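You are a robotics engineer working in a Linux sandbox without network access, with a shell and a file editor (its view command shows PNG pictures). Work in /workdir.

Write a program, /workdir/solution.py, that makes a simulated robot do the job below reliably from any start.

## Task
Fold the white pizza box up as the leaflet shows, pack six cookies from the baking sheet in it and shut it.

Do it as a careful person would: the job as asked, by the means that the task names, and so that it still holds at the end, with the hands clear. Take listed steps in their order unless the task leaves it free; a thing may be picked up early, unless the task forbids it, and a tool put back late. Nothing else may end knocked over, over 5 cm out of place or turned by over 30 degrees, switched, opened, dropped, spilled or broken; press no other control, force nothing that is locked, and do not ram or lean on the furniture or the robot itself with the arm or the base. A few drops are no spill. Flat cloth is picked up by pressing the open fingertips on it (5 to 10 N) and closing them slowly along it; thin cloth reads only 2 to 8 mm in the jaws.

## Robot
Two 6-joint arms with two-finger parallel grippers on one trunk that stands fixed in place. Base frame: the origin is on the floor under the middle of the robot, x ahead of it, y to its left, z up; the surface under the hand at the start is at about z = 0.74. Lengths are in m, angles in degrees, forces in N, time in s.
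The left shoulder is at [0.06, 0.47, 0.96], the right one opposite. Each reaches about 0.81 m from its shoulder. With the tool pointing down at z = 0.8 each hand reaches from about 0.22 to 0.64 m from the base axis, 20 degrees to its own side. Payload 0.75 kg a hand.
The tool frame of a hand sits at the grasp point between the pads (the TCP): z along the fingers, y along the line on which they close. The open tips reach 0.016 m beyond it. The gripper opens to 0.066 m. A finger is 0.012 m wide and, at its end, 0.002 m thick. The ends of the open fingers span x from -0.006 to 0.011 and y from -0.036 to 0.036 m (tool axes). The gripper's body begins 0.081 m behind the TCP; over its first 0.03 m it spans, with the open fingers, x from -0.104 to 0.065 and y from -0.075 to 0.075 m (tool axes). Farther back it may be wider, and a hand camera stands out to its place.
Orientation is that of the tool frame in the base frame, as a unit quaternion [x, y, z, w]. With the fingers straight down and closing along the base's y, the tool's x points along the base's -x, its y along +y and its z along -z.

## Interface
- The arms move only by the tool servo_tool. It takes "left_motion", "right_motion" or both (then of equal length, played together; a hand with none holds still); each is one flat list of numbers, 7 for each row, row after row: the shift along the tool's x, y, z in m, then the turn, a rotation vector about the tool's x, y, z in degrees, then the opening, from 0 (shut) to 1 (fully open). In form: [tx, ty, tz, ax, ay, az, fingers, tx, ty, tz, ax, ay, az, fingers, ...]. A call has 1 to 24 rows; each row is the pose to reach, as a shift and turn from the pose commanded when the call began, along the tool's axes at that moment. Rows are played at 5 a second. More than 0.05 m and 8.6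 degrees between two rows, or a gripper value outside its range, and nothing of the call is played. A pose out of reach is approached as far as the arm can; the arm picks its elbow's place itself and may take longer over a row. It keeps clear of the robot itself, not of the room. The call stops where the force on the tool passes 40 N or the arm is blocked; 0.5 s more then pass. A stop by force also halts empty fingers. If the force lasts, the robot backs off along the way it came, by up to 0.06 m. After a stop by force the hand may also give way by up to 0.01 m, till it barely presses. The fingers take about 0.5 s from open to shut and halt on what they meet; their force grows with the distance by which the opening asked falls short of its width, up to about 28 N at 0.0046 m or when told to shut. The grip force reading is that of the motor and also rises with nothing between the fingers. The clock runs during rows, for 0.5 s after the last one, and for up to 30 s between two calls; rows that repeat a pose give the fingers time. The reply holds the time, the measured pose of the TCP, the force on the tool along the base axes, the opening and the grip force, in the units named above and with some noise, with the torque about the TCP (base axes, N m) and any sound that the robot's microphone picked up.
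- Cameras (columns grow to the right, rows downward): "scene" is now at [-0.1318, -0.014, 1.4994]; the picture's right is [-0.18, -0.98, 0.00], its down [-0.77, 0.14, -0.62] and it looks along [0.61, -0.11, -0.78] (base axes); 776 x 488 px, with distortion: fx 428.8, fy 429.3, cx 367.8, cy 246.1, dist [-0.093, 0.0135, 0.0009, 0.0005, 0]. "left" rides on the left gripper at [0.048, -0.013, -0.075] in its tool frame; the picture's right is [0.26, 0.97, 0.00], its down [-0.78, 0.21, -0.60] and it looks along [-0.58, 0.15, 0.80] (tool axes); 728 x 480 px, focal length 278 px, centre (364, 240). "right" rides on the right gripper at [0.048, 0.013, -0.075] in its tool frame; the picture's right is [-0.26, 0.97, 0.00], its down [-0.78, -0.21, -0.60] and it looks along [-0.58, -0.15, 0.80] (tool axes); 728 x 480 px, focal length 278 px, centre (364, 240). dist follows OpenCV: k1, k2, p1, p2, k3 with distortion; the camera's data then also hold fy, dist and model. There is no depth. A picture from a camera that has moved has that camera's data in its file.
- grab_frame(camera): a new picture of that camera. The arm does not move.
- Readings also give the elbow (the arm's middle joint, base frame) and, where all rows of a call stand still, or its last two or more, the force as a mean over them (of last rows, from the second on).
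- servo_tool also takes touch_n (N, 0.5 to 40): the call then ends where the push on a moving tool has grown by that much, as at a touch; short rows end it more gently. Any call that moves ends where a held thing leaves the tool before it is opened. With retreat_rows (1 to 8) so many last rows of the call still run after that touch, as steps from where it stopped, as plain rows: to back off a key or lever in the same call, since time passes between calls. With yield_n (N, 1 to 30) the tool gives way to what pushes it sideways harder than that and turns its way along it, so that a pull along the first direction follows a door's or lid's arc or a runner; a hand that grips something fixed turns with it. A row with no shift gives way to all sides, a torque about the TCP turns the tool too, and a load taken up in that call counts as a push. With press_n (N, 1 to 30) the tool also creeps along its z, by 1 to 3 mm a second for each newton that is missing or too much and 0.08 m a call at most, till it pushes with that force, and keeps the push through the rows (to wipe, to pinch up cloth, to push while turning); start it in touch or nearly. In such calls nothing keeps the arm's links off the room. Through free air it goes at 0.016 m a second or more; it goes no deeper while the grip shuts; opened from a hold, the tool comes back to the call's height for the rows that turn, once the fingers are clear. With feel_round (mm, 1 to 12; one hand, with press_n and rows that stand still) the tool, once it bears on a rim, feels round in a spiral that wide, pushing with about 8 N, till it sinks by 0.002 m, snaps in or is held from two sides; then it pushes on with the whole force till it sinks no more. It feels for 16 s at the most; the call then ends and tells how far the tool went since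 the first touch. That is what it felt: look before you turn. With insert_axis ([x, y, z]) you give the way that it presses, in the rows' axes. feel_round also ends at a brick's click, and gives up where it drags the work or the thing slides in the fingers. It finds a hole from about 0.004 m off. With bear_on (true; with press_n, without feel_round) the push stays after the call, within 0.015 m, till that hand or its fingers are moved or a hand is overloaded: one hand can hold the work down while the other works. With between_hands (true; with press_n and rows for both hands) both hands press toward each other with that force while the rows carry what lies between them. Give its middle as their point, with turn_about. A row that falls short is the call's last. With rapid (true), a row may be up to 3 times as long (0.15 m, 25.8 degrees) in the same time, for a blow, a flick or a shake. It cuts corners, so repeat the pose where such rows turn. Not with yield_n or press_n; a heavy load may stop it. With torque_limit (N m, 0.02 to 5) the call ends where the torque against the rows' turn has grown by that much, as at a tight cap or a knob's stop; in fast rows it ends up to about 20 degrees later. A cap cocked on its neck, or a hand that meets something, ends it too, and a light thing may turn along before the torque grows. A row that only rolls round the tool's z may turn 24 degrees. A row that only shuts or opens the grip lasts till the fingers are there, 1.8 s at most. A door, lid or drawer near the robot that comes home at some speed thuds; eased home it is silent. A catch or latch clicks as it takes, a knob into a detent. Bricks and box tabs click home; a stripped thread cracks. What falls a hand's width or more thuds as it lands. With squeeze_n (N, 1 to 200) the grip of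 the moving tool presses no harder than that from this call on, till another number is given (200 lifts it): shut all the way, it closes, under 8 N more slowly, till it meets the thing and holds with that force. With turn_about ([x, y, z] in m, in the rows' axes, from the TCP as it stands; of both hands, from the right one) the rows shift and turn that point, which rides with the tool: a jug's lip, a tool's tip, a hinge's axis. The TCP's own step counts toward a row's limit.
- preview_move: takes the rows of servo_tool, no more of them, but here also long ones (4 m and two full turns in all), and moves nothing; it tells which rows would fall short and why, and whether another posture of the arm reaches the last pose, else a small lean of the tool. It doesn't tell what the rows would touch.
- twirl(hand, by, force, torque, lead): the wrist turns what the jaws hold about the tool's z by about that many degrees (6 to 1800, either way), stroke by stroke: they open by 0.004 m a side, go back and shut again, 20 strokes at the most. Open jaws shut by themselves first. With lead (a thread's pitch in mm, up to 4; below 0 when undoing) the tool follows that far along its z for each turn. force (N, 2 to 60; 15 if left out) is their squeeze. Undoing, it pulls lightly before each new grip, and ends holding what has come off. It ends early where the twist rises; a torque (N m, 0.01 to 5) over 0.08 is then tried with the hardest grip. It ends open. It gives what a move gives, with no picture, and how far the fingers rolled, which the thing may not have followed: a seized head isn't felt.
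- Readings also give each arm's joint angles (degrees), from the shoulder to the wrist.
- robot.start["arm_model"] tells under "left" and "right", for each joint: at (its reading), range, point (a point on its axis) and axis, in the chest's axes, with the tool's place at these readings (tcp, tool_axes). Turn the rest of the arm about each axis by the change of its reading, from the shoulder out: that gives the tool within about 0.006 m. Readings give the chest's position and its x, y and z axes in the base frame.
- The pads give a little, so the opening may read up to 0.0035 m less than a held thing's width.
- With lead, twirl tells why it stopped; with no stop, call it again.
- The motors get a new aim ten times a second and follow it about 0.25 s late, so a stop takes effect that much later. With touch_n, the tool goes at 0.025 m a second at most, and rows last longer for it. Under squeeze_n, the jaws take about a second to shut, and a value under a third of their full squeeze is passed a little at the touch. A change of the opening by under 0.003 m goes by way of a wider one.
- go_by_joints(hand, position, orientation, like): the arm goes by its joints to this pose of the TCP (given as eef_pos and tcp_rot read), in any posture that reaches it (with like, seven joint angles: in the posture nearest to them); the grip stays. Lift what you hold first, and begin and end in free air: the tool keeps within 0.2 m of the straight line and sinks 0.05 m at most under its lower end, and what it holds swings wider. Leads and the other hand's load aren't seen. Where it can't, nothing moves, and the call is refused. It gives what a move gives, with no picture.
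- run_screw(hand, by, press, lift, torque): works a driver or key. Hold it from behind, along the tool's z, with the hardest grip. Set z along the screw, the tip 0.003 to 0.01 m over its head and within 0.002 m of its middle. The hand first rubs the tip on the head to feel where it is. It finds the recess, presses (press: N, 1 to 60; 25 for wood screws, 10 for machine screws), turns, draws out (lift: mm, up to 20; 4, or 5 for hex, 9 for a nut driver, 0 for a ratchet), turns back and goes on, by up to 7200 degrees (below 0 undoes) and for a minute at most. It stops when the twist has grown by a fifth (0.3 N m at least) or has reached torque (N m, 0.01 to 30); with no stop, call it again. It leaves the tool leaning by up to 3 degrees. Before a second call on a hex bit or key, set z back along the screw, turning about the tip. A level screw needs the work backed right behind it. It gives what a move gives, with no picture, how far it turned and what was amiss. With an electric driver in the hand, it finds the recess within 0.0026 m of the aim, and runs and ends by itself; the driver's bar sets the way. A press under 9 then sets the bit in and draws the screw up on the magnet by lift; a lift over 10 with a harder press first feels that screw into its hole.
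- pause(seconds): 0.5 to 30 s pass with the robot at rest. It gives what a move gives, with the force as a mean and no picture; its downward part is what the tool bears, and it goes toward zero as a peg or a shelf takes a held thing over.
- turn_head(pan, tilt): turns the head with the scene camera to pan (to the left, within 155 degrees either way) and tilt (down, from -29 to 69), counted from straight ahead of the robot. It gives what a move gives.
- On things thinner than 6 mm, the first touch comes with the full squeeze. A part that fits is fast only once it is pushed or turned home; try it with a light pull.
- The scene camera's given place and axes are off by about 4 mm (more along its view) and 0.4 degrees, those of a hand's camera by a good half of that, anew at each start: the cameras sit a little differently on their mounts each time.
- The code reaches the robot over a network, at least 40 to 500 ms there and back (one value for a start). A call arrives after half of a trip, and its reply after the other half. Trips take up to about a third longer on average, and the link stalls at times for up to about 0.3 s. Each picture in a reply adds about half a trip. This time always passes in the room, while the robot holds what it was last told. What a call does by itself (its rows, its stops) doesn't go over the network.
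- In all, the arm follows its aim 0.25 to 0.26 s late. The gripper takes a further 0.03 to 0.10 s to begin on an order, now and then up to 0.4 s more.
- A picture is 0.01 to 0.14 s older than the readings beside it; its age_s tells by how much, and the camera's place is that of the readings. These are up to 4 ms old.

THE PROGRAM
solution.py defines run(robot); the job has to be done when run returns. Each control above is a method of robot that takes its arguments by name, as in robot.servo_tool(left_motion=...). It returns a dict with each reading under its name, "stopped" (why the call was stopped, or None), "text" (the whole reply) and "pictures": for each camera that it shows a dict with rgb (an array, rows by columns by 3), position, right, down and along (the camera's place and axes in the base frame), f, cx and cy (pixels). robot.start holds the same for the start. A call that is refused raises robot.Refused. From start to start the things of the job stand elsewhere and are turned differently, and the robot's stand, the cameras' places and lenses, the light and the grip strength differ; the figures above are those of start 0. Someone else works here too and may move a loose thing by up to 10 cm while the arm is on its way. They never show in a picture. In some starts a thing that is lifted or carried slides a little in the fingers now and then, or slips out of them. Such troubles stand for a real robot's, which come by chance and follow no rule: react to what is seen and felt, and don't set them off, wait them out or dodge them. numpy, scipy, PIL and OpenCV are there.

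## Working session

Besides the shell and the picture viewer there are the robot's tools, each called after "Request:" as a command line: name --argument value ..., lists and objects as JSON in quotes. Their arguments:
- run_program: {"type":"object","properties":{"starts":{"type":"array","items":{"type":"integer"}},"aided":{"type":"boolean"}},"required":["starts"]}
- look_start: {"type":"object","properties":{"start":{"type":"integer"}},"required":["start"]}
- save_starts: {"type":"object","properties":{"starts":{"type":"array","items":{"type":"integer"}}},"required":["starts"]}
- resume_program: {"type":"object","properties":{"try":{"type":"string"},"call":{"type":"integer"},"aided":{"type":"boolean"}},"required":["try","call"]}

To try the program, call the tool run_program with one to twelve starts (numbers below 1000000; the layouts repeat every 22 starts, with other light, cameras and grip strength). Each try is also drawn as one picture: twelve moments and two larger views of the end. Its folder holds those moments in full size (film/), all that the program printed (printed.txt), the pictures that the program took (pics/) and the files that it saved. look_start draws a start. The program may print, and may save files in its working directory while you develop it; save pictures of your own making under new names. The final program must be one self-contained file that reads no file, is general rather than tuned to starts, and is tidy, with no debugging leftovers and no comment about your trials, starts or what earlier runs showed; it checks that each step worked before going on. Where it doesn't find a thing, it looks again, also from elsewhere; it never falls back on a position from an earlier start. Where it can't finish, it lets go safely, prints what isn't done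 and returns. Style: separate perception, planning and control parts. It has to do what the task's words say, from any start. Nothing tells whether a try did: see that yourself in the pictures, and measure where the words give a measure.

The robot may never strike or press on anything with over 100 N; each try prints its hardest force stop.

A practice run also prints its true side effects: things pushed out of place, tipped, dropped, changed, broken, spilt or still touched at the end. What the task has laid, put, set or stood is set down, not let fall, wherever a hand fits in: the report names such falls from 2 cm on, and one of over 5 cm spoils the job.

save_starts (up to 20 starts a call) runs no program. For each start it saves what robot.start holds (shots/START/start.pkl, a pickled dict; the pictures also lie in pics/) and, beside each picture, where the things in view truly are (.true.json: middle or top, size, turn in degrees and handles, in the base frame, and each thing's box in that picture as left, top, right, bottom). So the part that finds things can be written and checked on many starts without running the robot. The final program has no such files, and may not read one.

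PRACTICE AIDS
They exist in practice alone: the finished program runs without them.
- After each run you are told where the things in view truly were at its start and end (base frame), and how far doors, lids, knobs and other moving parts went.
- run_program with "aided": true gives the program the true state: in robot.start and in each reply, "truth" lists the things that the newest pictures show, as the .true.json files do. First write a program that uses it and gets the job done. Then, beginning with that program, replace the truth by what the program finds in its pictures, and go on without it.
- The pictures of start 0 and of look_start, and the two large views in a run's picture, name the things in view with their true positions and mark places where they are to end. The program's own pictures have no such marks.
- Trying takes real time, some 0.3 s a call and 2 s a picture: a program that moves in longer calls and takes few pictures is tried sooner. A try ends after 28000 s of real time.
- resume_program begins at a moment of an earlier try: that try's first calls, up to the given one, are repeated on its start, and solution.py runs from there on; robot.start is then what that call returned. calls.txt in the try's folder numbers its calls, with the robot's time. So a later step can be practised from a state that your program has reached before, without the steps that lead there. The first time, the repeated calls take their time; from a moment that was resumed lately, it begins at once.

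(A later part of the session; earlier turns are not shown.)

Request:
run_program --starts '[6,0,10]' --aided true

```text
start 6: the program ran to its end; ended at 519 s after 284 calls; force stops 0; side effects: none; picture: runs/054_start6/film.png
truly, at the start (base frame, m): white pizza box middle [0.374, -0.221, 0.741], turned 175.0 degrees; cookie middle [0.397, 0.12, 0.753], turned -47.0 degrees; white pizza box inside top [0.374, -0.223, 0.743], turned 175.0 degrees; cookie middle [0.32, 0.142, 0.753], turned -97.0 degrees; cookie middle [0.343, 0.221, 0.753], turned 3.0 degrees; cookie middle [0.297, 0.064, 0.753], turned 163.0 degrees; cookie middle [0.373, 0.041, 0.753], turned -147.0 degrees; cookie middle [0.42, 0.198, 0.753], turned 53.0 degrees; baking sheet middle [0.358, 0.131, 0.742], turned -17.0 degrees; stand pillar middle [0.516, 0.252, 0.789], turned -90.0 degrees; stand pillar middle [0.568, 0.252, 0.789], turned -90.0 degrees; pink ice cream ball middle [0.526, 0.34, 0.771], turned -20.0 degrees; wafer roll middle [0.616, 0.252, 0.783], turned -90.0 degrees; white pizza box inner wall middle [0.391, -0.042, 0.741], turned to 0.0 degrees (shut 90.0, open 0.0); white pizza box wall top middle [0.388, -0.068, 0.741], turned to -0.0 degrees (shut 90.0, open 0.0); white pizza box right front ear middle [0.266, -0.083, 0.741], turned to -0.0 degrees (shut 90.0, open 0.0)
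truly, at the end (base frame, m): white pizza box middle [0.392, -0.148, 0.742], turned 180.0 degrees; cookie middle [0.397, 0.12, 0.753], turned -47.0 degrees; white pizza box inside top [0.392, -0.15, 0.743], turned 180.0 degrees; cookie middle [0.32, 0.142, 0.753], turned -97.0 degrees; cookie middle [0.343, 0.221, 0.753], turned 3.0 degrees; cookie middle [0.297, 0.064, 0.753], turned 163.0 degrees; cookie middle [0.373, 0.041, 0.753], turned -147.0 degrees; cookie middle [0.42, 0.198, 0.753], turned 53.0 degrees; white pizza box lid middle [0.39, -0.395, 0.741], turned to 0.1 degrees (shut 90.0, open 0.0); white pizza box back wall middle [0.391, -0.274, 0.742], turned to -0.1 degrees (shut 90.0, open 0.0); white pizza box left back ear middle [0.461, -0.25, 0.766], turned to 83.9 degrees (shut 90.0, open 0.0); white pizza box right back ear middle [0.322, -0.246, 0.766], turned to 89.1 degrees (shut 90.0, open 0.0); white pizza box left lid wing middle [0.501, -0.399, 0.742], turned to 0.6 degrees (shut 90.0, open 0.0); white pizza box right lid wing middle [0.279, -0.397, 0.742], turned to 0.2 degrees (shut 90.0, open 0.0); white pizza box lid flap middle [0.389, -0.511, 0.742], turned to 0.0 degrees (shut 90.0, open 0.0); white pizza box left side middle [0.489, -0.149, 0.766], turned to 89.2 degrees (shut 90.0, open 0.0)
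truly, parts that move: white pizza box inner wall turns from 90 (shut) to 0 (open) degrees: 0 at the start, 0 to 110.3 on the way, 88.8 at the end; white pizza box wall top turns from 90 (shut) to 0 (open) degrees: -0 at the start, -0.7 to 90.3 on the way, 90.3 at the end; white pizza box right front ear turns from 90 (shut) to 0 (open) degrees: -0 at the start, -0.2 to 158.2 on the way, 89.6 at the end; white pizza box front wall turns from 90 (shut) to 0 (open) degrees: -0 at the start, -0.1 to 90.6 on the way, 89.4 at the end; white pizza box right side turns from 90 (shut) to 0 (open) degrees: 0 at the start, 0 to 133.9 on the way, 89.2 at the end; white pizza box left side turns from 90 (shut) to 0 (open) degrees: 0 at the start, 0 to 136.4 on the way, 89.2 at the end; white pizza box left front ear turns from 90 (shut) to 0 (open) degrees: -0 at the start, -2.8 to 154.7 on the way, 89.6 at the end; white pizza box back wall turns from 90 (shut) to 0 (open) degrees: -0 at the start, -0.6 to 1 on the way, -0.1 at the end

start 0: the program ran to its end; ended at 509 s after 281 calls; force stops 0; side effects: none; picture: runs/054_start0/film.png
truly, at the start (base frame, m): white pizza box middle [0.443, -0.223, 0.741], turned -161.0 degrees; cookie middle [0.407, 0.16, 0.753], turned -161.0 degrees; white pizza box inside top [0.443, -0.225, 0.743], turned -161.0 degrees; cookie middle [0.338, 0.068, 0.753], turned 149.0 degrees; cookie middle [0.489, 0.172, 0.753], turned -61.0 degrees; cookie middle [0.501, 0.093, 0.753], turned -11.0 degrees; cookie middle [0.419, 0.081, 0.753], turned -111.0 degrees; cookie middle [0.326, 0.148, 0.753], turned 99.0 degrees; white pizza box right front ear middle [0.288, -0.142, 0.741], turned to -0.0 degrees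 (shut 90.0, open 0.0); white pizza box front wall middle [0.402, -0.104, 0.741], turned to -0.0 degrees (shut 90.0, open 0.0); white pizza box wall top middle [0.393, -0.078, 0.741], turned to -0.0 degrees (shut 90.0, open 0.0); white pizza box inner wall middle [0.385, -0.053, 0.741], turned to 0.0 degrees (shut 90.0, open 0.0); white pizza box right side middle [0.329, -0.262, 0.741], turned to 0.0 degrees (shut 90.0, open 0.0); baking sheet middle [0.413, 0.12, 0.742], turned -81.0 degrees; white pizza box left front ear middle [0.516, -0.064, 0.741], turned to -0.0 degrees (shut 90.0, open 0.0); white pizza box left side middle [0.557, -0.184, 0.741], turned to 0.0 degrees (shut 90.0, open 0.0)
truly, at the end (base frame, m): white pizza box middle [0.388, -0.115, 0.742], turned -179.0 degrees; cookie middle [0.407, 0.16, 0.753], turned -161.0 degrees; white pizza box inside top [0.388, -0.116, 0.743], turned -179.0 degrees; cookie middle [0.338, 0.068, 0.753], turned 149.0 degrees; cookie middle [0.489, 0.172, 0.753], turned -61.0 degrees; cookie middle [0.501, 0.093, 0.753], turned -11.0 degrees; cookie middle [0.419, 0.081, 0.753], turned -111.0 degrees; cookie middle [0.326, 0.148, 0.753], turned 99.0 degrees; white pizza box lid middle [0.393, -0.361, 0.741], turned to 0.0 degrees (shut 90.0, open 0.0); white pizza box back wall middle [0.391, -0.24, 0.742], turned to -0.0 degrees (shut 90.0, open 0.0); white pizza box left back ear middle [0.46, -0.214, 0.766], turned to 84.3 degrees (shut 90.0, open 0.0); white pizza box right back ear middle [0.321, -0.215, 0.765], turned to 88.5 degrees (shut 90.0, open 0.0); white pizza box left lid wing middle [0.504, -0.362, 0.742], turned to 0.4 degrees (shut 90.0, open 0.0); white pizza box right lid wing middle [0.282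, -0.366, 0.742], turned to 0.1 degrees (shut 90.0, open 0.0); white pizza box lid flap middle [0.395, -0.477, 0.742], turned to 0.0 degrees (shut 90.0, open 0.0); white pizza box left side middle [0.485, -0.113, 0.766], turned to 89.7 degrees (shut 90.0, open 0.0)
truly, parts that move: white pizza box right front ear turns from 90 (shut) to 0 (open) degrees: -0 at the start, -0.3 to 162 on the way, 89.6 at the end; white pizza box front wall turns from 90 (shut) to 0 (open) degrees: -0 at the start, -0.4 to 90.6 on the way, 89.4 at the end; white pizza box wall top turns from 90 (shut) to 0 (open) degrees: -0 at the start, -0.4 to 94.5 on the way, 94.4 at the end; white pizza box inner wall turns from 90 (shut) to 0 (open) degrees: 0 at the start, 0 to 111.5 on the way, 84.7 at the end; white pizza box right side turns from 90 (shut) to 0 (open) degrees: 0 at the start, 0 to 133.7 on the way, 91.4 at the end; white pizza box left front ear turns from 90 (shut) to 0 (open) degrees: -0 at the start, -0.6 to 162.1 on the way, 89.6 at the end; white pizza box left side turns from 90 (shut) to 0 (open) degrees: 0 at the start, 0 to 134.7 on the way, 89.7 at the end; white pizza box back wall turns from 90 (shut) to 0 (open) degrees: -0 at the start, -1.1 to 2.9 on the way, -0 at the end

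start 10: the program ran to its end; ended at 497 s after 278 calls; force stops 0; side effects: none; picture: runs/054_start10/film.png
truly, at the start (base frame, m): white pizza box middle [0.413, -0.247, 0.741], turned 149.0 degrees; cookie middle [0.528, 0.15, 0.753], turned -70.0 degrees; white pizza box inside top [0.412, -0.248, 0.743], turned 149.0 degrees; cookie middle [0.446, 0.07, 0.753], turned -120.0 degrees; cookie middle [0.364, 0.15, 0.753], turned 90.0 degrees; cookie middle [0.364, 0.07, 0.753], turned 140.0 degrees; cookie middle [0.446, 0.15, 0.753], turned -170.0 degrees; cookie middle [0.528, 0.07, 0.753], turned -20.0 degrees; baking sheet middle [0.446, 0.11, 0.742], turned -90.0 degrees; white pizza box right side middle [0.31, -0.185, 0.741], turned to 0.0 degrees (shut 90.0, open 0.0); white pizza box right front ear middle [0.375, -0.076, 0.741], turned to 0.0 degrees (shut 90.0, open 0.0); white pizza box front wall middle [0.478, -0.139, 0.741], turned to -0.0 degrees (shut 90.0, open 0.0); white pizza box wall top middle [0.492, -0.115, 0.741], turned to -0.0 degrees (shut 90.0, open 0.0); white pizza box right back ear middle [0.246, -0.293, 0.741], turned to 0.0 degrees (shut 90.0, open 0.0); white pizza box inner wall middle [0.505, -0.092, 0.741], turned to 0.0 degrees (shut 90.0, open 0.0); stand pillar middle [0.566, 0.302, 0.789], turned -90.0 degrees
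truly, at the end (base frame, m): white pizza box middle [0.393, -0.123, 0.742], turned 179.0 degrees; cookie middle [0.528, 0.15, 0.753], turned -70.0 degrees; white pizza box inside top [0.393, -0.124, 0.743], turned 179.0 degrees; cookie middle [0.446, 0.07, 0.753], turned -120.0 degrees; cookie middle [0.364, 0.15, 0.753], turned 90.0 degrees; cookie middle [0.364, 0.07, 0.753], turned 140.0 degrees; cookie middle [0.446, 0.15, 0.753], turned -170.0 degrees; cookie middle [0.528, 0.07, 0.753], turned -20.0 degrees; white pizza box lid middle [0.388, -0.369, 0.741], turned to 0.1 degrees (shut 90.0, open 0.0); white pizza box back wall middle [0.391, -0.248, 0.742], turned to -0.1 degrees (shut 90.0, open 0.0); white pizza box left back ear middle [0.461, -0.224, 0.766], turned to 85.8 degrees (shut 90.0, open 0.0); white pizza box right back ear middle [0.321, -0.219, 0.766], turned to 89.9 degrees (shut 90.0, open 0.0); white pizza box left lid wing middle [0.499, -0.374, 0.742], turned to 0.3 degrees (shut 90.0, open 0.0); white pizza box right lid wing middle [0.277, -0.37, 0.742], turned to 0.1 degrees (shut 90.0, open 0.0); white pizza box lid flap middle [0.386, -0.485, 0.742], turned to 0.0 degrees (shut 90.0, open 0.0); white pizza box left side middle [0.49, -0.125, 0.766], turned to 89.4 degrees (shut 90.0, open 0.0)
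truly, parts that move: white pizza box right side turns from 90 (shut) to 0 (open) degrees: 0 at the start, 0 to 134.4 on the way, 89.4 at the end; white pizza box right front ear turns from 90 (shut) to 0 (open) degrees: 0 at the start, -0.2 to 161.5 on the way, 89.6 at the end; white pizza box front wall turns from 90 (shut) to 0 (open) degrees: -0 at the start, -0.2 to 90.6 on the way, 89.4 at the end; white pizza box wall top turns from 90 (shut) to 0 (open) degrees: -0 at the start, -0.4 to 91.3 on the way, 91.1 at the end; white pizza box right back ear turns from 90 (shut) to 0 (open) degrees: 0 at the start, -0.3 to 161.9 on the way, 89.9 at the end; white pizza box inner wall turns from 90 (shut) to 0 (open) degrees: 0 at the start, 0 to 110.9 on the way, 88 at the end; white pizza box left side turns from 90 (shut) to 0 (open) degrees: 0 at the start, 0 to 134.4 on the way, 89.4 at the end; white pizza box left front ear turns from 90 (shut) to 0 (open) degrees: -0 at the start, -0.6 to 161 on the way, 89.6 at the end
```

```bash
cd /workdir; for s in 6 0 10; do ./lg 054_start$s | tail -n 19 | sed -E 's/ (rbe|lbe|rfe|lfe)=[0-9]+//g' | cut -c1-200; done
```

```text
243 roll l F [2 -2 3] w 27.7 2 box[389 -150] -180 iw=78 fw=88 wt=78 rs=92
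245 roll l F [-3 5 1] w 11.5 17 box[389 -150] -180 iw=104 fw=89 wt=71 rs=92
247 shut l F [-4 4 0] w 8.6 24 box[390 -150] -180 iw=110 fw=90 wt=70 rs=92
257 top (-0.07, 30, 15, 1) r F [-7 -6 16] w 0.0 24 box[392 -149] 180 iw=110 fw=90 wt=70 ls=88 rs=92
259 top (-0.07, 30, 15, 1) r F [-3 -4 21] w 0.0 24 box[392 -149] 180 iw=110 fw=90 wt=70 ls=88 rs=92
261 top (-0.07, 30, 15, 1) r F [1 1 30] w 0.0 24 box[392 -149] 180 iw=110 fw=90 wt=70 ls=88 rs=92
263 S 5 l F [0 -3 0] w 8.6 25 box[392 -149] 180 iw=108 fw=90 wt=72 ls=88 rs=92
265 S 3 l F [1 -2 1] w 8.6 25 box[392 -149] 180 iw=106 fw=90 wt=74 ls=88 rs=92
267 S 1.5 l F [1 -2 -0] w 8.6 25 box[392 -149] 180 iw=105 fw=90 wt=75 ls=89 rs=92
SOUND ['heard: click, click']
269 open l F [1 -1 -0] w 20.3 0 box[392 -149] 180 fw=90 iw=91 wt=88 ls=89 rs=89
271 open l F [1 -1 0] w 35.6 0 box[392 -149] 180 fw=90 iw=89 wt=90 ls=89 rs=89
273 N 14 l F [2 -2 0] w 35.6 0 box[392 -149] 180 fw=89 iw=89 wt=90 ls=89 rs=89
275 N 6 l F [0 -2 1] w 35.6 0 box[392 -149] 180 t1 fw=89 iw=89 wt=90 ls=89 rs=89
277 N 0 l F [2 -1 -1] w 35.6 0 box[392 -148] 180 t1 fw=89 iw=89 wt=90 ls=89 rs=89
279 off l F [1 -1 1] w 35.6 0 box[392 -148] 180 fw=89 iw=89 wt=90 ls=89 rs=89
281 front done l F [1 -2 -2] w 40.6 0 box[392 -148] 180 wt=90 ls=89 iw=89 fw=89 rs=89
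284 #tray r F [5 0 -1] w 0.0 24 box[392 -148] 180 ls=89
saved 284
239 roll l F [-1 4 9] w 47.4 2 box[380 -121] -180 rs=92 wt=81 iw=37 fw=81
241 roll l F [-0 3 3] w 27.8 2 box[379 -121] -180 rs=92 fw=88 iw=83 wt=77 ls=90
243 roll l F [-2 3 -0] w 9.9 13 box[378 -119] -179 rs=92 iw=109 fw=90 wt=70 ls=88
245 shut l F [-5 7 1] w 8.4 26 box[378 -119] -179 rs=92 iw=110 fw=90 wt=70 ls=88
254 top (-0.07, 30, 15, 1) r F [-4 -3 16] w 0.2 19 box[387 -116] -179 iw=111 fw=90 wt=69 ls=88 rs=92
256 top (-0.07, 30, 15, 1) r F [-9 -8 23] w 0.2 19 box[388 -116 743] -179 t1 iw=100 fw=90 wt=80 ls=89 rs=91
258 top (-0.07, 30, 15, 1) r F [-10 -10 28] w 0.2 20 box[388 -116 743] -179 t1 iw=100 fw=90 wt=80 ls=89 rs=91
260 S 5 l F [-0 2 1] w 9.1 6 box[388 -116 743] -179 t1 iw=99 fw=90 wt=81 ls=89 rs=91
262 S 3 l F [-3 7 -0] w 9.6 4 box[388 -115 743] -179 t1 iw=95 fw=90 wt=85 ls=89 rs=91
264 S 1.5 l F [-3 6 0] w 9.6 4 box[388 -115] -179 iw=92 fw=90 wt=89 ls=89 rs=91
266 open l F [-0 2 0] w 19.6 0 box[388 -115] -179 iw=87 fw=90 wt=92 ls=89 rs=91
268 open l F [-0 2 -0] w 34.5 0 box[388 -115] -179 iw=85 fw=90 wt=94 ls=90 rs=91
270 N 14 l F [-0 2 0] w 34.5 0 box[388 -115 743] -179 t1 iw=85 fw=89 wt=94 ls=90 rs=91
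272 N 6 l F [-1 1 0] w 34.5 0 box[388 -115 744] -179 t1 iw=85 fw=89 wt=94 ls=90 rs=91
274 N 0 l F [-0 1 0] w 34.5 0 box[388 -115 744] -179 t1 iw=85 fw=89 wt=94 ls=90 rs=91
276 off l F [-1 1 -0] w 34.5 0 box[388 -115] -179 iw=85 fw=89 wt=94 ls=90 rs=91
278 front done l F [1 -1 -2] w 39.4 0 box[388 -115] -179 wt=94 ls=90 fw=89 iw=85 rs=91
281 #tray r F [5 2 -1] w 0.2 20 box[388 -115] -179 ls=90
saved 281
238 roll l F [-0 1 6] w 27.7 2 box[388 -129] 179 rs=92 wt=79 iw=72 fw=87 ls=89
240 roll l F [-2 3 1] w 15.6 22 box[388 -129] 179 rs=92 iw=85 wt=81 fw=89
242 shut l F [4 -11 -1] w 8.4 20 box[388 -128] 179 rs=92 iw=110 wt=70 fw=90
251 top (-0.07, 30, 15, 1) r F [-1 -0 14] w 0.0 26 box[394 -123] 179 iw=111 wt=69 fw=90 ls=88 rs=92
253 top (-0.07, 30, 15, 1) r F [3 2 24] w 0.0 26 box[393 -123] 179 iw=111 wt=69 fw=90 ls=88 rs=92
255 top (-0.07, 30, 15, 1) r F [-4 -4 29] w 0.0 26 box[393 -123] 179 iw=110 wt=70 fw=90 ls=88 rs=92
257 S 5 l F [2 -3 -5] w 8.4 21 box[393 -123] 179 iw=110 wt=70 fw=90 ls=88 rs=92
259 S 3 l F [2 -2 -5] w 8.4 20 box[393 -123] 179 iw=108 wt=72 fw=90 ls=88 rs=92
261 S 1.5 l F [2 -1 -4] w 8.5 20 box[393 -123] 179 iw=106 wt=74 fw=90 ls=89 rs=92
SOUND ['heard: click, click']
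263 open l F [-2 2 -1] w 20.3 0 box[393 -123] 179 wt=90 fw=90 iw=89 ls=89 rs=89
265 open l F [-0 2 -1] w 34.3 0 box[393 -123] 179 wt=91 fw=90 iw=88 ls=89 rs=89
267 N 14 l F [-0 2 -1] w 34.3 0 box[393 -123] 179 wt=91 iw=88 fw=90 ls=89 rs=89
269 N 6 l F [0 0 -1] w 34.3 0 box[393 -123] 179 wt=91 iw=88 fw=90 ls=89 rs=89
271 N 0 l F [-0 1 -1] w 34.3 0 box[393 -123] 179 wt=91 iw=88 fw=89 ls=89 rs=89
273 off l F [-1 1 -1] w 34.3 0 box[393 -123] 179 wt=91 iw=88 fw=89 ls=89 rs=89
275 front done l F [1 -1 -2] w 40.4 0 box[393 -123] 179 wt=91 ls=89 iw=88 fw=89 rs=89
278 #tray r F [5 3 -1] w 0.0 25 box[393 -123] 179 ls=89
saved 278
```

```bash
cd /workdir; ls; wc -l lib.py skills.py main_dev.py vis.py dry.py
```

```text
__pycache__
dev.py
dev2.py
dev3.py
dry.py
lay.py
lg
lib.py
log.txt
main_dev.py
mon.py
pics
rect.py
runs
shots
skills.py
solution.py
start0
t1.py
t10.py
t11.py
t12.py
t2.py
t3.py
t4.py
t5.py
t6.py
t7.py
t8.py
t9.py
v
vis.py
  204 lib.py
  242 skills.py
   25 main_dev.py
   60 vis.py
   35 dry.py
  566 total
```

```bash
cd /workdir; cat lib.py
```

```text
import numpy as np, json, pickle, glob, cv2, vis
from scipy.spatial.transform import Rotation as Rot
from scipy.optimize import least_squares
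np.set_printoptions(precision=4,suppress=True,linewidth=200)
A=np.array;UP=A([0,0,1.]);TABLE=.74;OPEN=.066;TIP=A([.003,0,.016]);DOWN=np.diag([-1,1,-1.])
LOG=open('log.txt','a')
def log(*a): print(*a,file=LOG,flush=True)
def f1(v,n=1): return '['+' '.join(f'{x:.{n}f}' for x in v)+']'
def sin(a): return np.sin(np.radians(a))
def cos(a): return np.cos(np.radians(a))
def unit(v): return A(v,float)/np.linalg.norm(v)
def rot(ax,d):
    if isinstance(ax,str): ax=np.eye(3)['xyz'.index(ax)]
    return cv2.Rodrigues(unit(ax)*np.radians(d))[0]
def turn(v): return cv2.Rodrigues(np.radians(A(v,float)))[0]
def rv(R): return Rot.from_matrix(R).as_rotvec(degrees=True)
def frame(z,y):
    z=unit(z);y=unit(y-z*(A(y)@z));return np.c_[np.cross(y,z),y,z]
HAND=A([(0,s*y,-z,r) for s in(1,-1) for y,z,r in((1,6,5),(4,20,9),(9,40,15),(11,65,21))]+[(0,y,-112,24) for y in(-55,-20,20,55)]+[(45,0,-98,24),(40,0,-125,25),(-45,0,-128,31),(-76,0,-128,31),(0,0,-165,40),(0,0,-216,45)])*1e-3
def gap(S,T): return(np.linalg.norm(S[:,None,:3]-T[None,:,:3],axis=2)-S[:,None,3]-T[None,:,3]).min()
class Unreachable(Exception): pass
class Link:
    def __init__(s,robot): s.robot=robot;s.r={};s.seen={};s.now={};s.n=0;s.note(robot.start)
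    def note(s,r):
        s.r={**s.r,**r};s.now={}
        for t in r.get('truth',[]) or []:
            k=t['name'].replace('white pizza box','').strip();k=''.join(w[0] for w in k.split()) if 'pizza' in t['name'] else k
            s.seen[k or 'b']=s.now[k or 'b']=t
        return r
    def call(s,name,**k):
        s.n+=1;r=s.note(getattr(s.robot,name)(**k))
        if 'click' in r['text'] or 'thud' in r['text'] or 'sound' in r['text']: log('SOUND',[l for l in r['text'].split('\n') if 'click' in l or 'thud' in l or 'sound' in l])
        return r
    def pic(s,c,name=None):
        p=s.call('grab_frame',camera=c)['pictures'][c]
        if name is None: name=f'p{s.n:03d}{c[0]}'
        cv2.imwrite(name+'.png',p['rgb'][...,::-1]);json.dump({'r':{k:v for k,v in s.r.items() if k not in('pictures','text','arm_model')},**{k:(v.tolist() if hasattr(v,'tolist') else v) for k,v in p.items() if k!='rgb'}},open(name+'.json','w'))
        return p
    def state(s):
        b=s.now.get('b');o=f"box{f1(A(b['centre'])*1e3,0)} {b['yaw']:.0f}"+(f" t{b['tilt']}" if b['tilt'] else '') if b else ''
        return o+''.join(f" {k}={t['now']:.0f}" for k,t in s.now.items() if k in PAN and abs(t['now'])>1.5)
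class Kin:
    def __init__(s,start,h):
        m=start['arm_model'][h];k=[0,1,3,4,5,6]
        s.at=A(m['at'])[k];s.rng=A(m['range'])[k];s.pt=A(m['point'])[k]+start['chest position'];s.ax=A(m['axis'])[k]
        s.ax/=np.linalg.norm(s.ax,axis=1)[:,None];s.R=Rot.from_matrix(A(m['tool_axes']).T).as_matrix();s.p=A(m['tcp'])+start['chest position']+s.R@TIP
    def fk(s,q):
        R=np.eye(3);t=np.zeros(3);P=np.empty((6,3));X=np.empty((6,3));Q=Rot.from_rotvec(s.ax*np.radians(q-s.at)[:,None]).as_matrix()
        for i in range(6):
            P[i]=R@s.pt[i]+t;X[i]=R@s.ax[i];R=R@Q[i];t=P[i]-R@s.pt[i]
        p=R@s.p+t;return p,R@s.R,np.c_[np.cross(X,p-P),X].T,P
    def ik(s,p,R,q):
        q=A(q,float)
        for _ in range(30):
            a,Q,J,_=s.fk(q);e=np.r_[p-a,Rot.from_matrix(R@Q.T).as_rotvec()]
            if np.abs(e).max()<2e-5: break
            dq=np.degrees(np.linalg.solve(J.T@J+1e-5*np.eye(6),J.T@e));q=np.clip(q+dq*min(1,25/np.abs(dq).max()),s.rng[:,0],s.rng[:,1])
        return q,np.abs(e).max()
    def solve(s,p,R,roll=None):
        w=p-R[:,2]*.216-s.pt[0];az=np.degrees(np.arctan2(w[1],w[0]));out=[]
        q=s.at.copy();w0=s.pt[4]-s.pt[0];q[0]+=(az-np.degrees(np.arctan2(w0[1],w0[0])))*s.ax[0][2]
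        q[5]=0;Q=s.fk(q)[1];Q=Rot.align_vectors([R[:,2]],[Q[:,2]])[0].as_matrix()@Q;r=rv(Q.T@R)[2]
        out=[]
        for r in(r,r-360*np.sign(r))[:1+(abs(r)>130)]:
            q[5]=np.clip(r,-170,170);out.append(s.ik(p,R,q))
        return min(out,key=lambda x:x[1])
class Arm:
    GIVE=A([.9,.2,.2,.8,.37,3.])
    def __init__(a,d,h):
        a.d=d;a.h=h;a.K=Kin(d.robot.start,h);a.x=np.zeros(12);a.loc=np.zeros(6);a.obs=[];a.taps=[];a.s=np.zeros(6);a.g=min(OPEN,a.width());a.F=0;a.stops=0;a.side=0;a.rebase();a.last=a.want()
    def width(a): return a.d.r[a.h+'_gripper_width']
    def force(a): return A(a.d.r[a.h+'_force'])
    def moment(a): return A(a.d.r[a.h+'_moment'])
    def pose(a):
        R=Rot.from_quat(a.d.r[a.h+'_tcp_rot']).as_matrix();return a.d.r[a.h+'_eef_pos']+R@TIP,R
    def read(a): return a.K.ik(*a.pose(),A(a.d.r[a.h+'_joint angles'])[[0,1,3,4,5,6]])[0]
    def off(a): return a.x[:6]+a.loc
    def true(a): return a.K.fk(a.read()+a.off())[:2]
    def want(a): return a.K.fk(a.qd+a.off())[:2]
    def rebase(a): a.qd=a.read();a.cmd=a.command(a.qd,a.s)
    def command(a,q,s,F=0,arm=0):
        p,R,J,P=a.K.fk(q);X=J[3:].T;g=np.zeros(6)
        for pt,j,m in((P[2],2,.6),(P[4],4,1),(p-R[:,2]*.116,6,1.06)): g[:j]-=m*np.cross(X[:j],pt-P[:j])[:,2]
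        e=A([0,1.04,.7,3.2,2.56,0])*g-s*(A([.1,.11,.23,.14,.22,.16])+A([0,.62,.18,0,0,0])*np.abs(g))
        f=F*UP if np.isscalar(F) else F
        return a.K.fk(q-e-a.GIVE*(J.T@np.r_[f,np.cross(R[:,1]*arm,f)]))[:2]
    def plan(a,wps,step,ang):
        """wps: (p,R[,opening[,press[,lever]]])"""
        p,R=a.want();v=A([a.g,a.F,a.side]);q=a.qd;s=a.s;seq=[]
        for w in wps:
            p1,R1=A(w[0],float),w[1];v1=A([v[i] if len(w)<=i+2 or w[i+2] is None else w[i+2] for i in range(3)])
            r=rv(R.T@R1);n=int(max(np.linalg.norm(p1-p)/step,np.linalg.norm(r)/ang))+1
            for i in range(1,n+1):
                qn,e=a.K.ik(p+(p1-p)*i/n,R@turn(r*i/n),q+a.off());qn=qn-a.off();g,F,arm=v1 if i==n else v+(v1-v)*i/n
                if e>2e-3: raise Unreachable(f'{a.h} {e:.3f} {f1(qn)} {f1(p1,3)}')
                s=np.clip(s+(qn-q)/.15,-1,1);q=qn
                if F>3: s[1]=1
                seq.append((*a.command(q,s,F,arm),g,q,s,F,arm))
            p,R,v=p1,R1,v1
        return seq
    def path(a,wps,step=.03,ang=7,hold=1,free=None,**k):
        raw=a.plan(wps,step,ang);seq=[];p,R=a.cmd
        for x in raw:
            r=rv(R.T@x[1]);n=int(max(np.linalg.norm(x[0]-p)/.046,np.linalg.norm(r)/8.3))+1
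            seq+=[(p+(x[0]-p)*i/n,R@turn(r*i/n),*x[2:]) for i in range(1,n+1)];p,R=x[:2]
        g=a.g
        for i,x in enumerate(seq):
            rest=[y[2] for y in seq[i:]];final=all(abs(y-rest[-1])<.0032 for y in rest)
            want=rest[-1] if final else x[2]
            if abs(want-g)>=.0032: g=want
            seq[i]=(*x[:2],g,*x[3:])
        seq+=[seq[-1]]*hold
        while seq:
            part,seq=seq[:24],seq[24:];p0,R0=a.cmd;p0=p0-R0@TIP
            rows=[float(x) for p,R,g,*_ in part for x in(*(R0.T@(p-R@TIP-p0)),*rv(R0.T@R),min(1,max(0,g/OPEN)))]
            r=a.d.call('servo_tool',**{a.h+'_motion':rows},**k)
            a.cmd=part[-1][:2];a.g,a.qd,a.s,a.F,a.side=part[-1][2:];a.last=a.want()
            if 'short' in r['text']: 
                log('SHORT',[l for l in r['text'].split('\n') if 'short' in l][0][:200]);a.cmd=a.pose();a.qd=a.read();a.F=0;return False
            if r['stopped']:
                log('STOP',r['stopped'][:150]);a.stops+='force' in r['stopped'];a.cmd=a.pose();a.qd=a.read();a.F=0;return False
        if (a.F==0 if free is None else free): a.rebase()
        return True
    def go(a,*w,fix=0,**k):
        ok=a.path([w],**k)
        for i in range(fix):
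            if ok and np.linalg.norm(a.true()[0]-w[0])>.0012: ok=a.path([w],**k)
        return ok
    def above(a,p,R,z,q):
        up=A([*p[:2],max(p[2],z)]);u=unit([*(p-a.K.pt[0])[:2],0])
        for back in np.arange(0,.12,.01):
            q1,e=a.K.ik(up-u*back,R,q)
            if e<1e-4 and q1[2]>min(22,q[2]-1): break
        return up-u*back,q1
    def route(a,p,R,g=None,z=.83):
        p0,R0=a.want();up,q0=a.above(p0,R0,z,a.qd+a.off());top,q1=a.above(p,R,z,a.K.solve(p,R)[0])
        n=int(np.abs(q1-q0).max()/25)+1;wps=[(up,R0)] if up[2]>p0[2]+.002 else []
        for u in np.arange(1,n+1)/n:
            q=q0+(q1-q0)*u;c,Q=a.K.fk(q)[:2];wps.append((a.above(c,Q,up[2]+(top[2]-up[2])*u,q)[0],Q,g))
        return wps+[(p,R,g)]
    def travel(a,p,R,g=None,z=.83,**k): return a.path(a.route(p,R,g,z),step=.04,ang=8,**k)
    def body(a,q=None,w=None):
        p,R,_,P=a.K.fk(a.qd+a.off() if q is None else q);S=HAND.copy();S[:8,1]+=np.sign(S[:8,1])*(a.g if w is None else w)/2
        u=np.linspace(0,1,6)[:,None];return np.r_[np.c_[p+S[:,:3]@R.T,S[:,3]],np.c_[P[3]+(P[2]-P[3])*u,np.full(6,.042)]]
    def rep(a,tag='',B=np.eye(3)):
        p,R=a.true();w,W=a.last
        log(a.d.n,tag,a.h[0],'e',f1(B.T@(p-w)*1e3),f1(B.T@rv(R@W.T)),'F',f1(B.T@a.force(),0),f"w {a.width()*1e3:.1f} {a.d.r[a.h+'_grip_force']:.0f}",a.d.state())
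    def cam(a,q,c,x):
        t,T=a.K.fk(q)[:2];t1,T1=a.K.fk(q+x[:6])[:2];Rd=T1@T.T
        return t1+Rd@(c.p-t+T@x[6:9]*1e-3),Rd@c.R@turn(x[9:12])
    def calib(a,b):
        c=vis.Cam(a.d.pic(a.h));q=a.read();b.sync();o,B=b.o-[0,0,.0015],b.B
        c2=vis.Cam(c.c);c2.p,c2.R=a.cam(q,c,a.x)
        p,R,n,m=vis.fit_flat(c2,o,B,**({} if len(a.obs)<2 else dict(ranges=(12,8,5,3,3))))
        if n<45 or m>0.35: log('calib bad',n,m);return
        a.obs.append((q,c.p,c.R,o+B@p,B@R));a.refit();log('calib',a.h,n,round(m,2),f1(a.x))
    def touch(a,p,R):
        a.travel(p+UP*.009,R,0)
        for dz in(0,.004,.008):
            a.go(p-UP*dz,R,0,12,0,hold=2,step=.005);z=a.true()[0][2]
            if z>p[2]-dz-.003: break
        a.taps.append((a.read(),p[2]));log('touch',a.h,dz,f'{(z-p[2])*1e3:.1f}',f1(a.force(),0));a.path([(p+UP*.004,R,0,0),(p+UP*.03,R)]);a.refit();log('calib',f1(a.x))
    def refit(a):
        class C: pass
        def res(x,obs):
            out=[]
            for q,C.p,C.R,p,R in obs:
                pc,Rc=a.cam(q,C,x);v=C.R.T@(a.K.fk(q)[0]-C.p);out+=[*(p+R@v-pc-Rc@v)*1e3,*rv(R@Rc.T)*3]
            return out+[(a.K.fk(q+x[:6])[0][2]-z)*3e3 for q,z in a.taps]
        a.x=least_squares(lambda x:np.r_[res(x,a.obs),x[:6]/4,x[6:9]/1.5,x[9:]/.2],a.x).x
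PAN={'rs':('b',(96.5,0),0,48.1),'ls':('b',(-96.5,0),180,48.1),
'rfe':('rs',(120.8,-98),-90,60.8),'lfe':('ls',(-120.8,-98),-90,60.8),'rbe':('rs',(120.8,98),90,57.6),'lbe':('ls',(-120.8,98),90,57.6),
'fw':('b',(0,-101.5),-90,48.2),'wt':('fw',(0,-149.7),-90,6.9),'iw':('wt',(0,-156.6),-90,47),
'bw':('b',(0,101.5),90,48.5),'l':('bw',(0,150),90,192.5),'rlw':('l',(92,260),0,40),'llw':('l',(-92,260),180,40),'lf':('l',(0,342.5),90,40.9)}
class Box:
    def __init__(b,d): b.d=d;b.ang={k:0. for k in PAN};b.sync()
    def sync(b):
        d=b.d;P=[];Q=[];W=[]
        for k,t in d.seen.items():
            if k in PAN and 'now' in t: b.ang[k]=t['now']
        if 'b' in d.now: P.append([0,0]);Q.append(d.now['b']['centre'][:2])
        o0,B0=getattr(b,'o',None),getattr(b,'B',None);b.o=np.zeros(3);b.B=np.eye(3)
        for k,u in d.now.items():
            if k in PAN and k not in('rlw','llw'): P.append(b.hinge(k)[0][:2]);Q.append(u['pivot'][:2])
        t=d.seen['b'];yaw=t['yaw'] if 'b' in d.now or B0 is None else rv(B0)[2]
        if not P: b.o,b.B=o0,B0;return b
        P=A(P);Q=A(Q);f=lambda x:np.r_[((P@rot('z',x[2])[:2,:2].T+x[:2]-Q)*1e3).ravel(),(x[2]-yaw)*(1 if 'b' in d.now else .1)]
        x=least_squares(f,[*t['centre'][:2],yaw]).x;b.o=A([x[0],x[1],TABLE+.0015]);b.B=rot('z',x[2]);return b
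    def panel(b,k,ang=None):
        if k=='b': return b.o,b.B
        o,H=b.hinge(k,ang);par,p,a,L=PAN[k];R=H@rot('y',-{**b.ang,**(ang or {})}[k])@rot('z',-a)
        return o-R@A([*p,0])*1e-3,R
    def hinge(b,k,ang=None):
        par,p,a,L=PAN[k];o,R=b.panel(par,ang);return o+R@A([*p,0])*1e-3,R@rot('z',a)
    def W(b,x,y,z): return b.o+b.B@A([x,y,z])*1e-3
def save(d,b,*arms):
    pickle.dump((d.seen,d.n,{k:v for k,v in b.__dict__.items() if k!='d'},[{k:v for k,v in a.__dict__.items() if k not in('d','o')} for a in arms]),open(f'state{d.n}.pkl','wb'));log('saved',d.n)
def load(robot,run,n):
    seen,n,B,As=pickle.load(open(glob.glob(f'/workdir/runs/{run}*/state{n}.pkl')[0],'rb'))
    d=Link.__new__(Link);d.robot=robot;d.seen=seen;d.n=n;d.r={};d.note(robot.start);d.call('pause',seconds=0.5);out=[]
    for C,x in[(Box,B)]+[(Arm,x) for x in As]: a=C.__new__(C);a.__dict__.update(x);a.d=d;out.append(a)
    for a in out[1:]: a.rebase();a.F=0
    out[1].o=out[2];out[2].o=out[1]
    return d,*out
```

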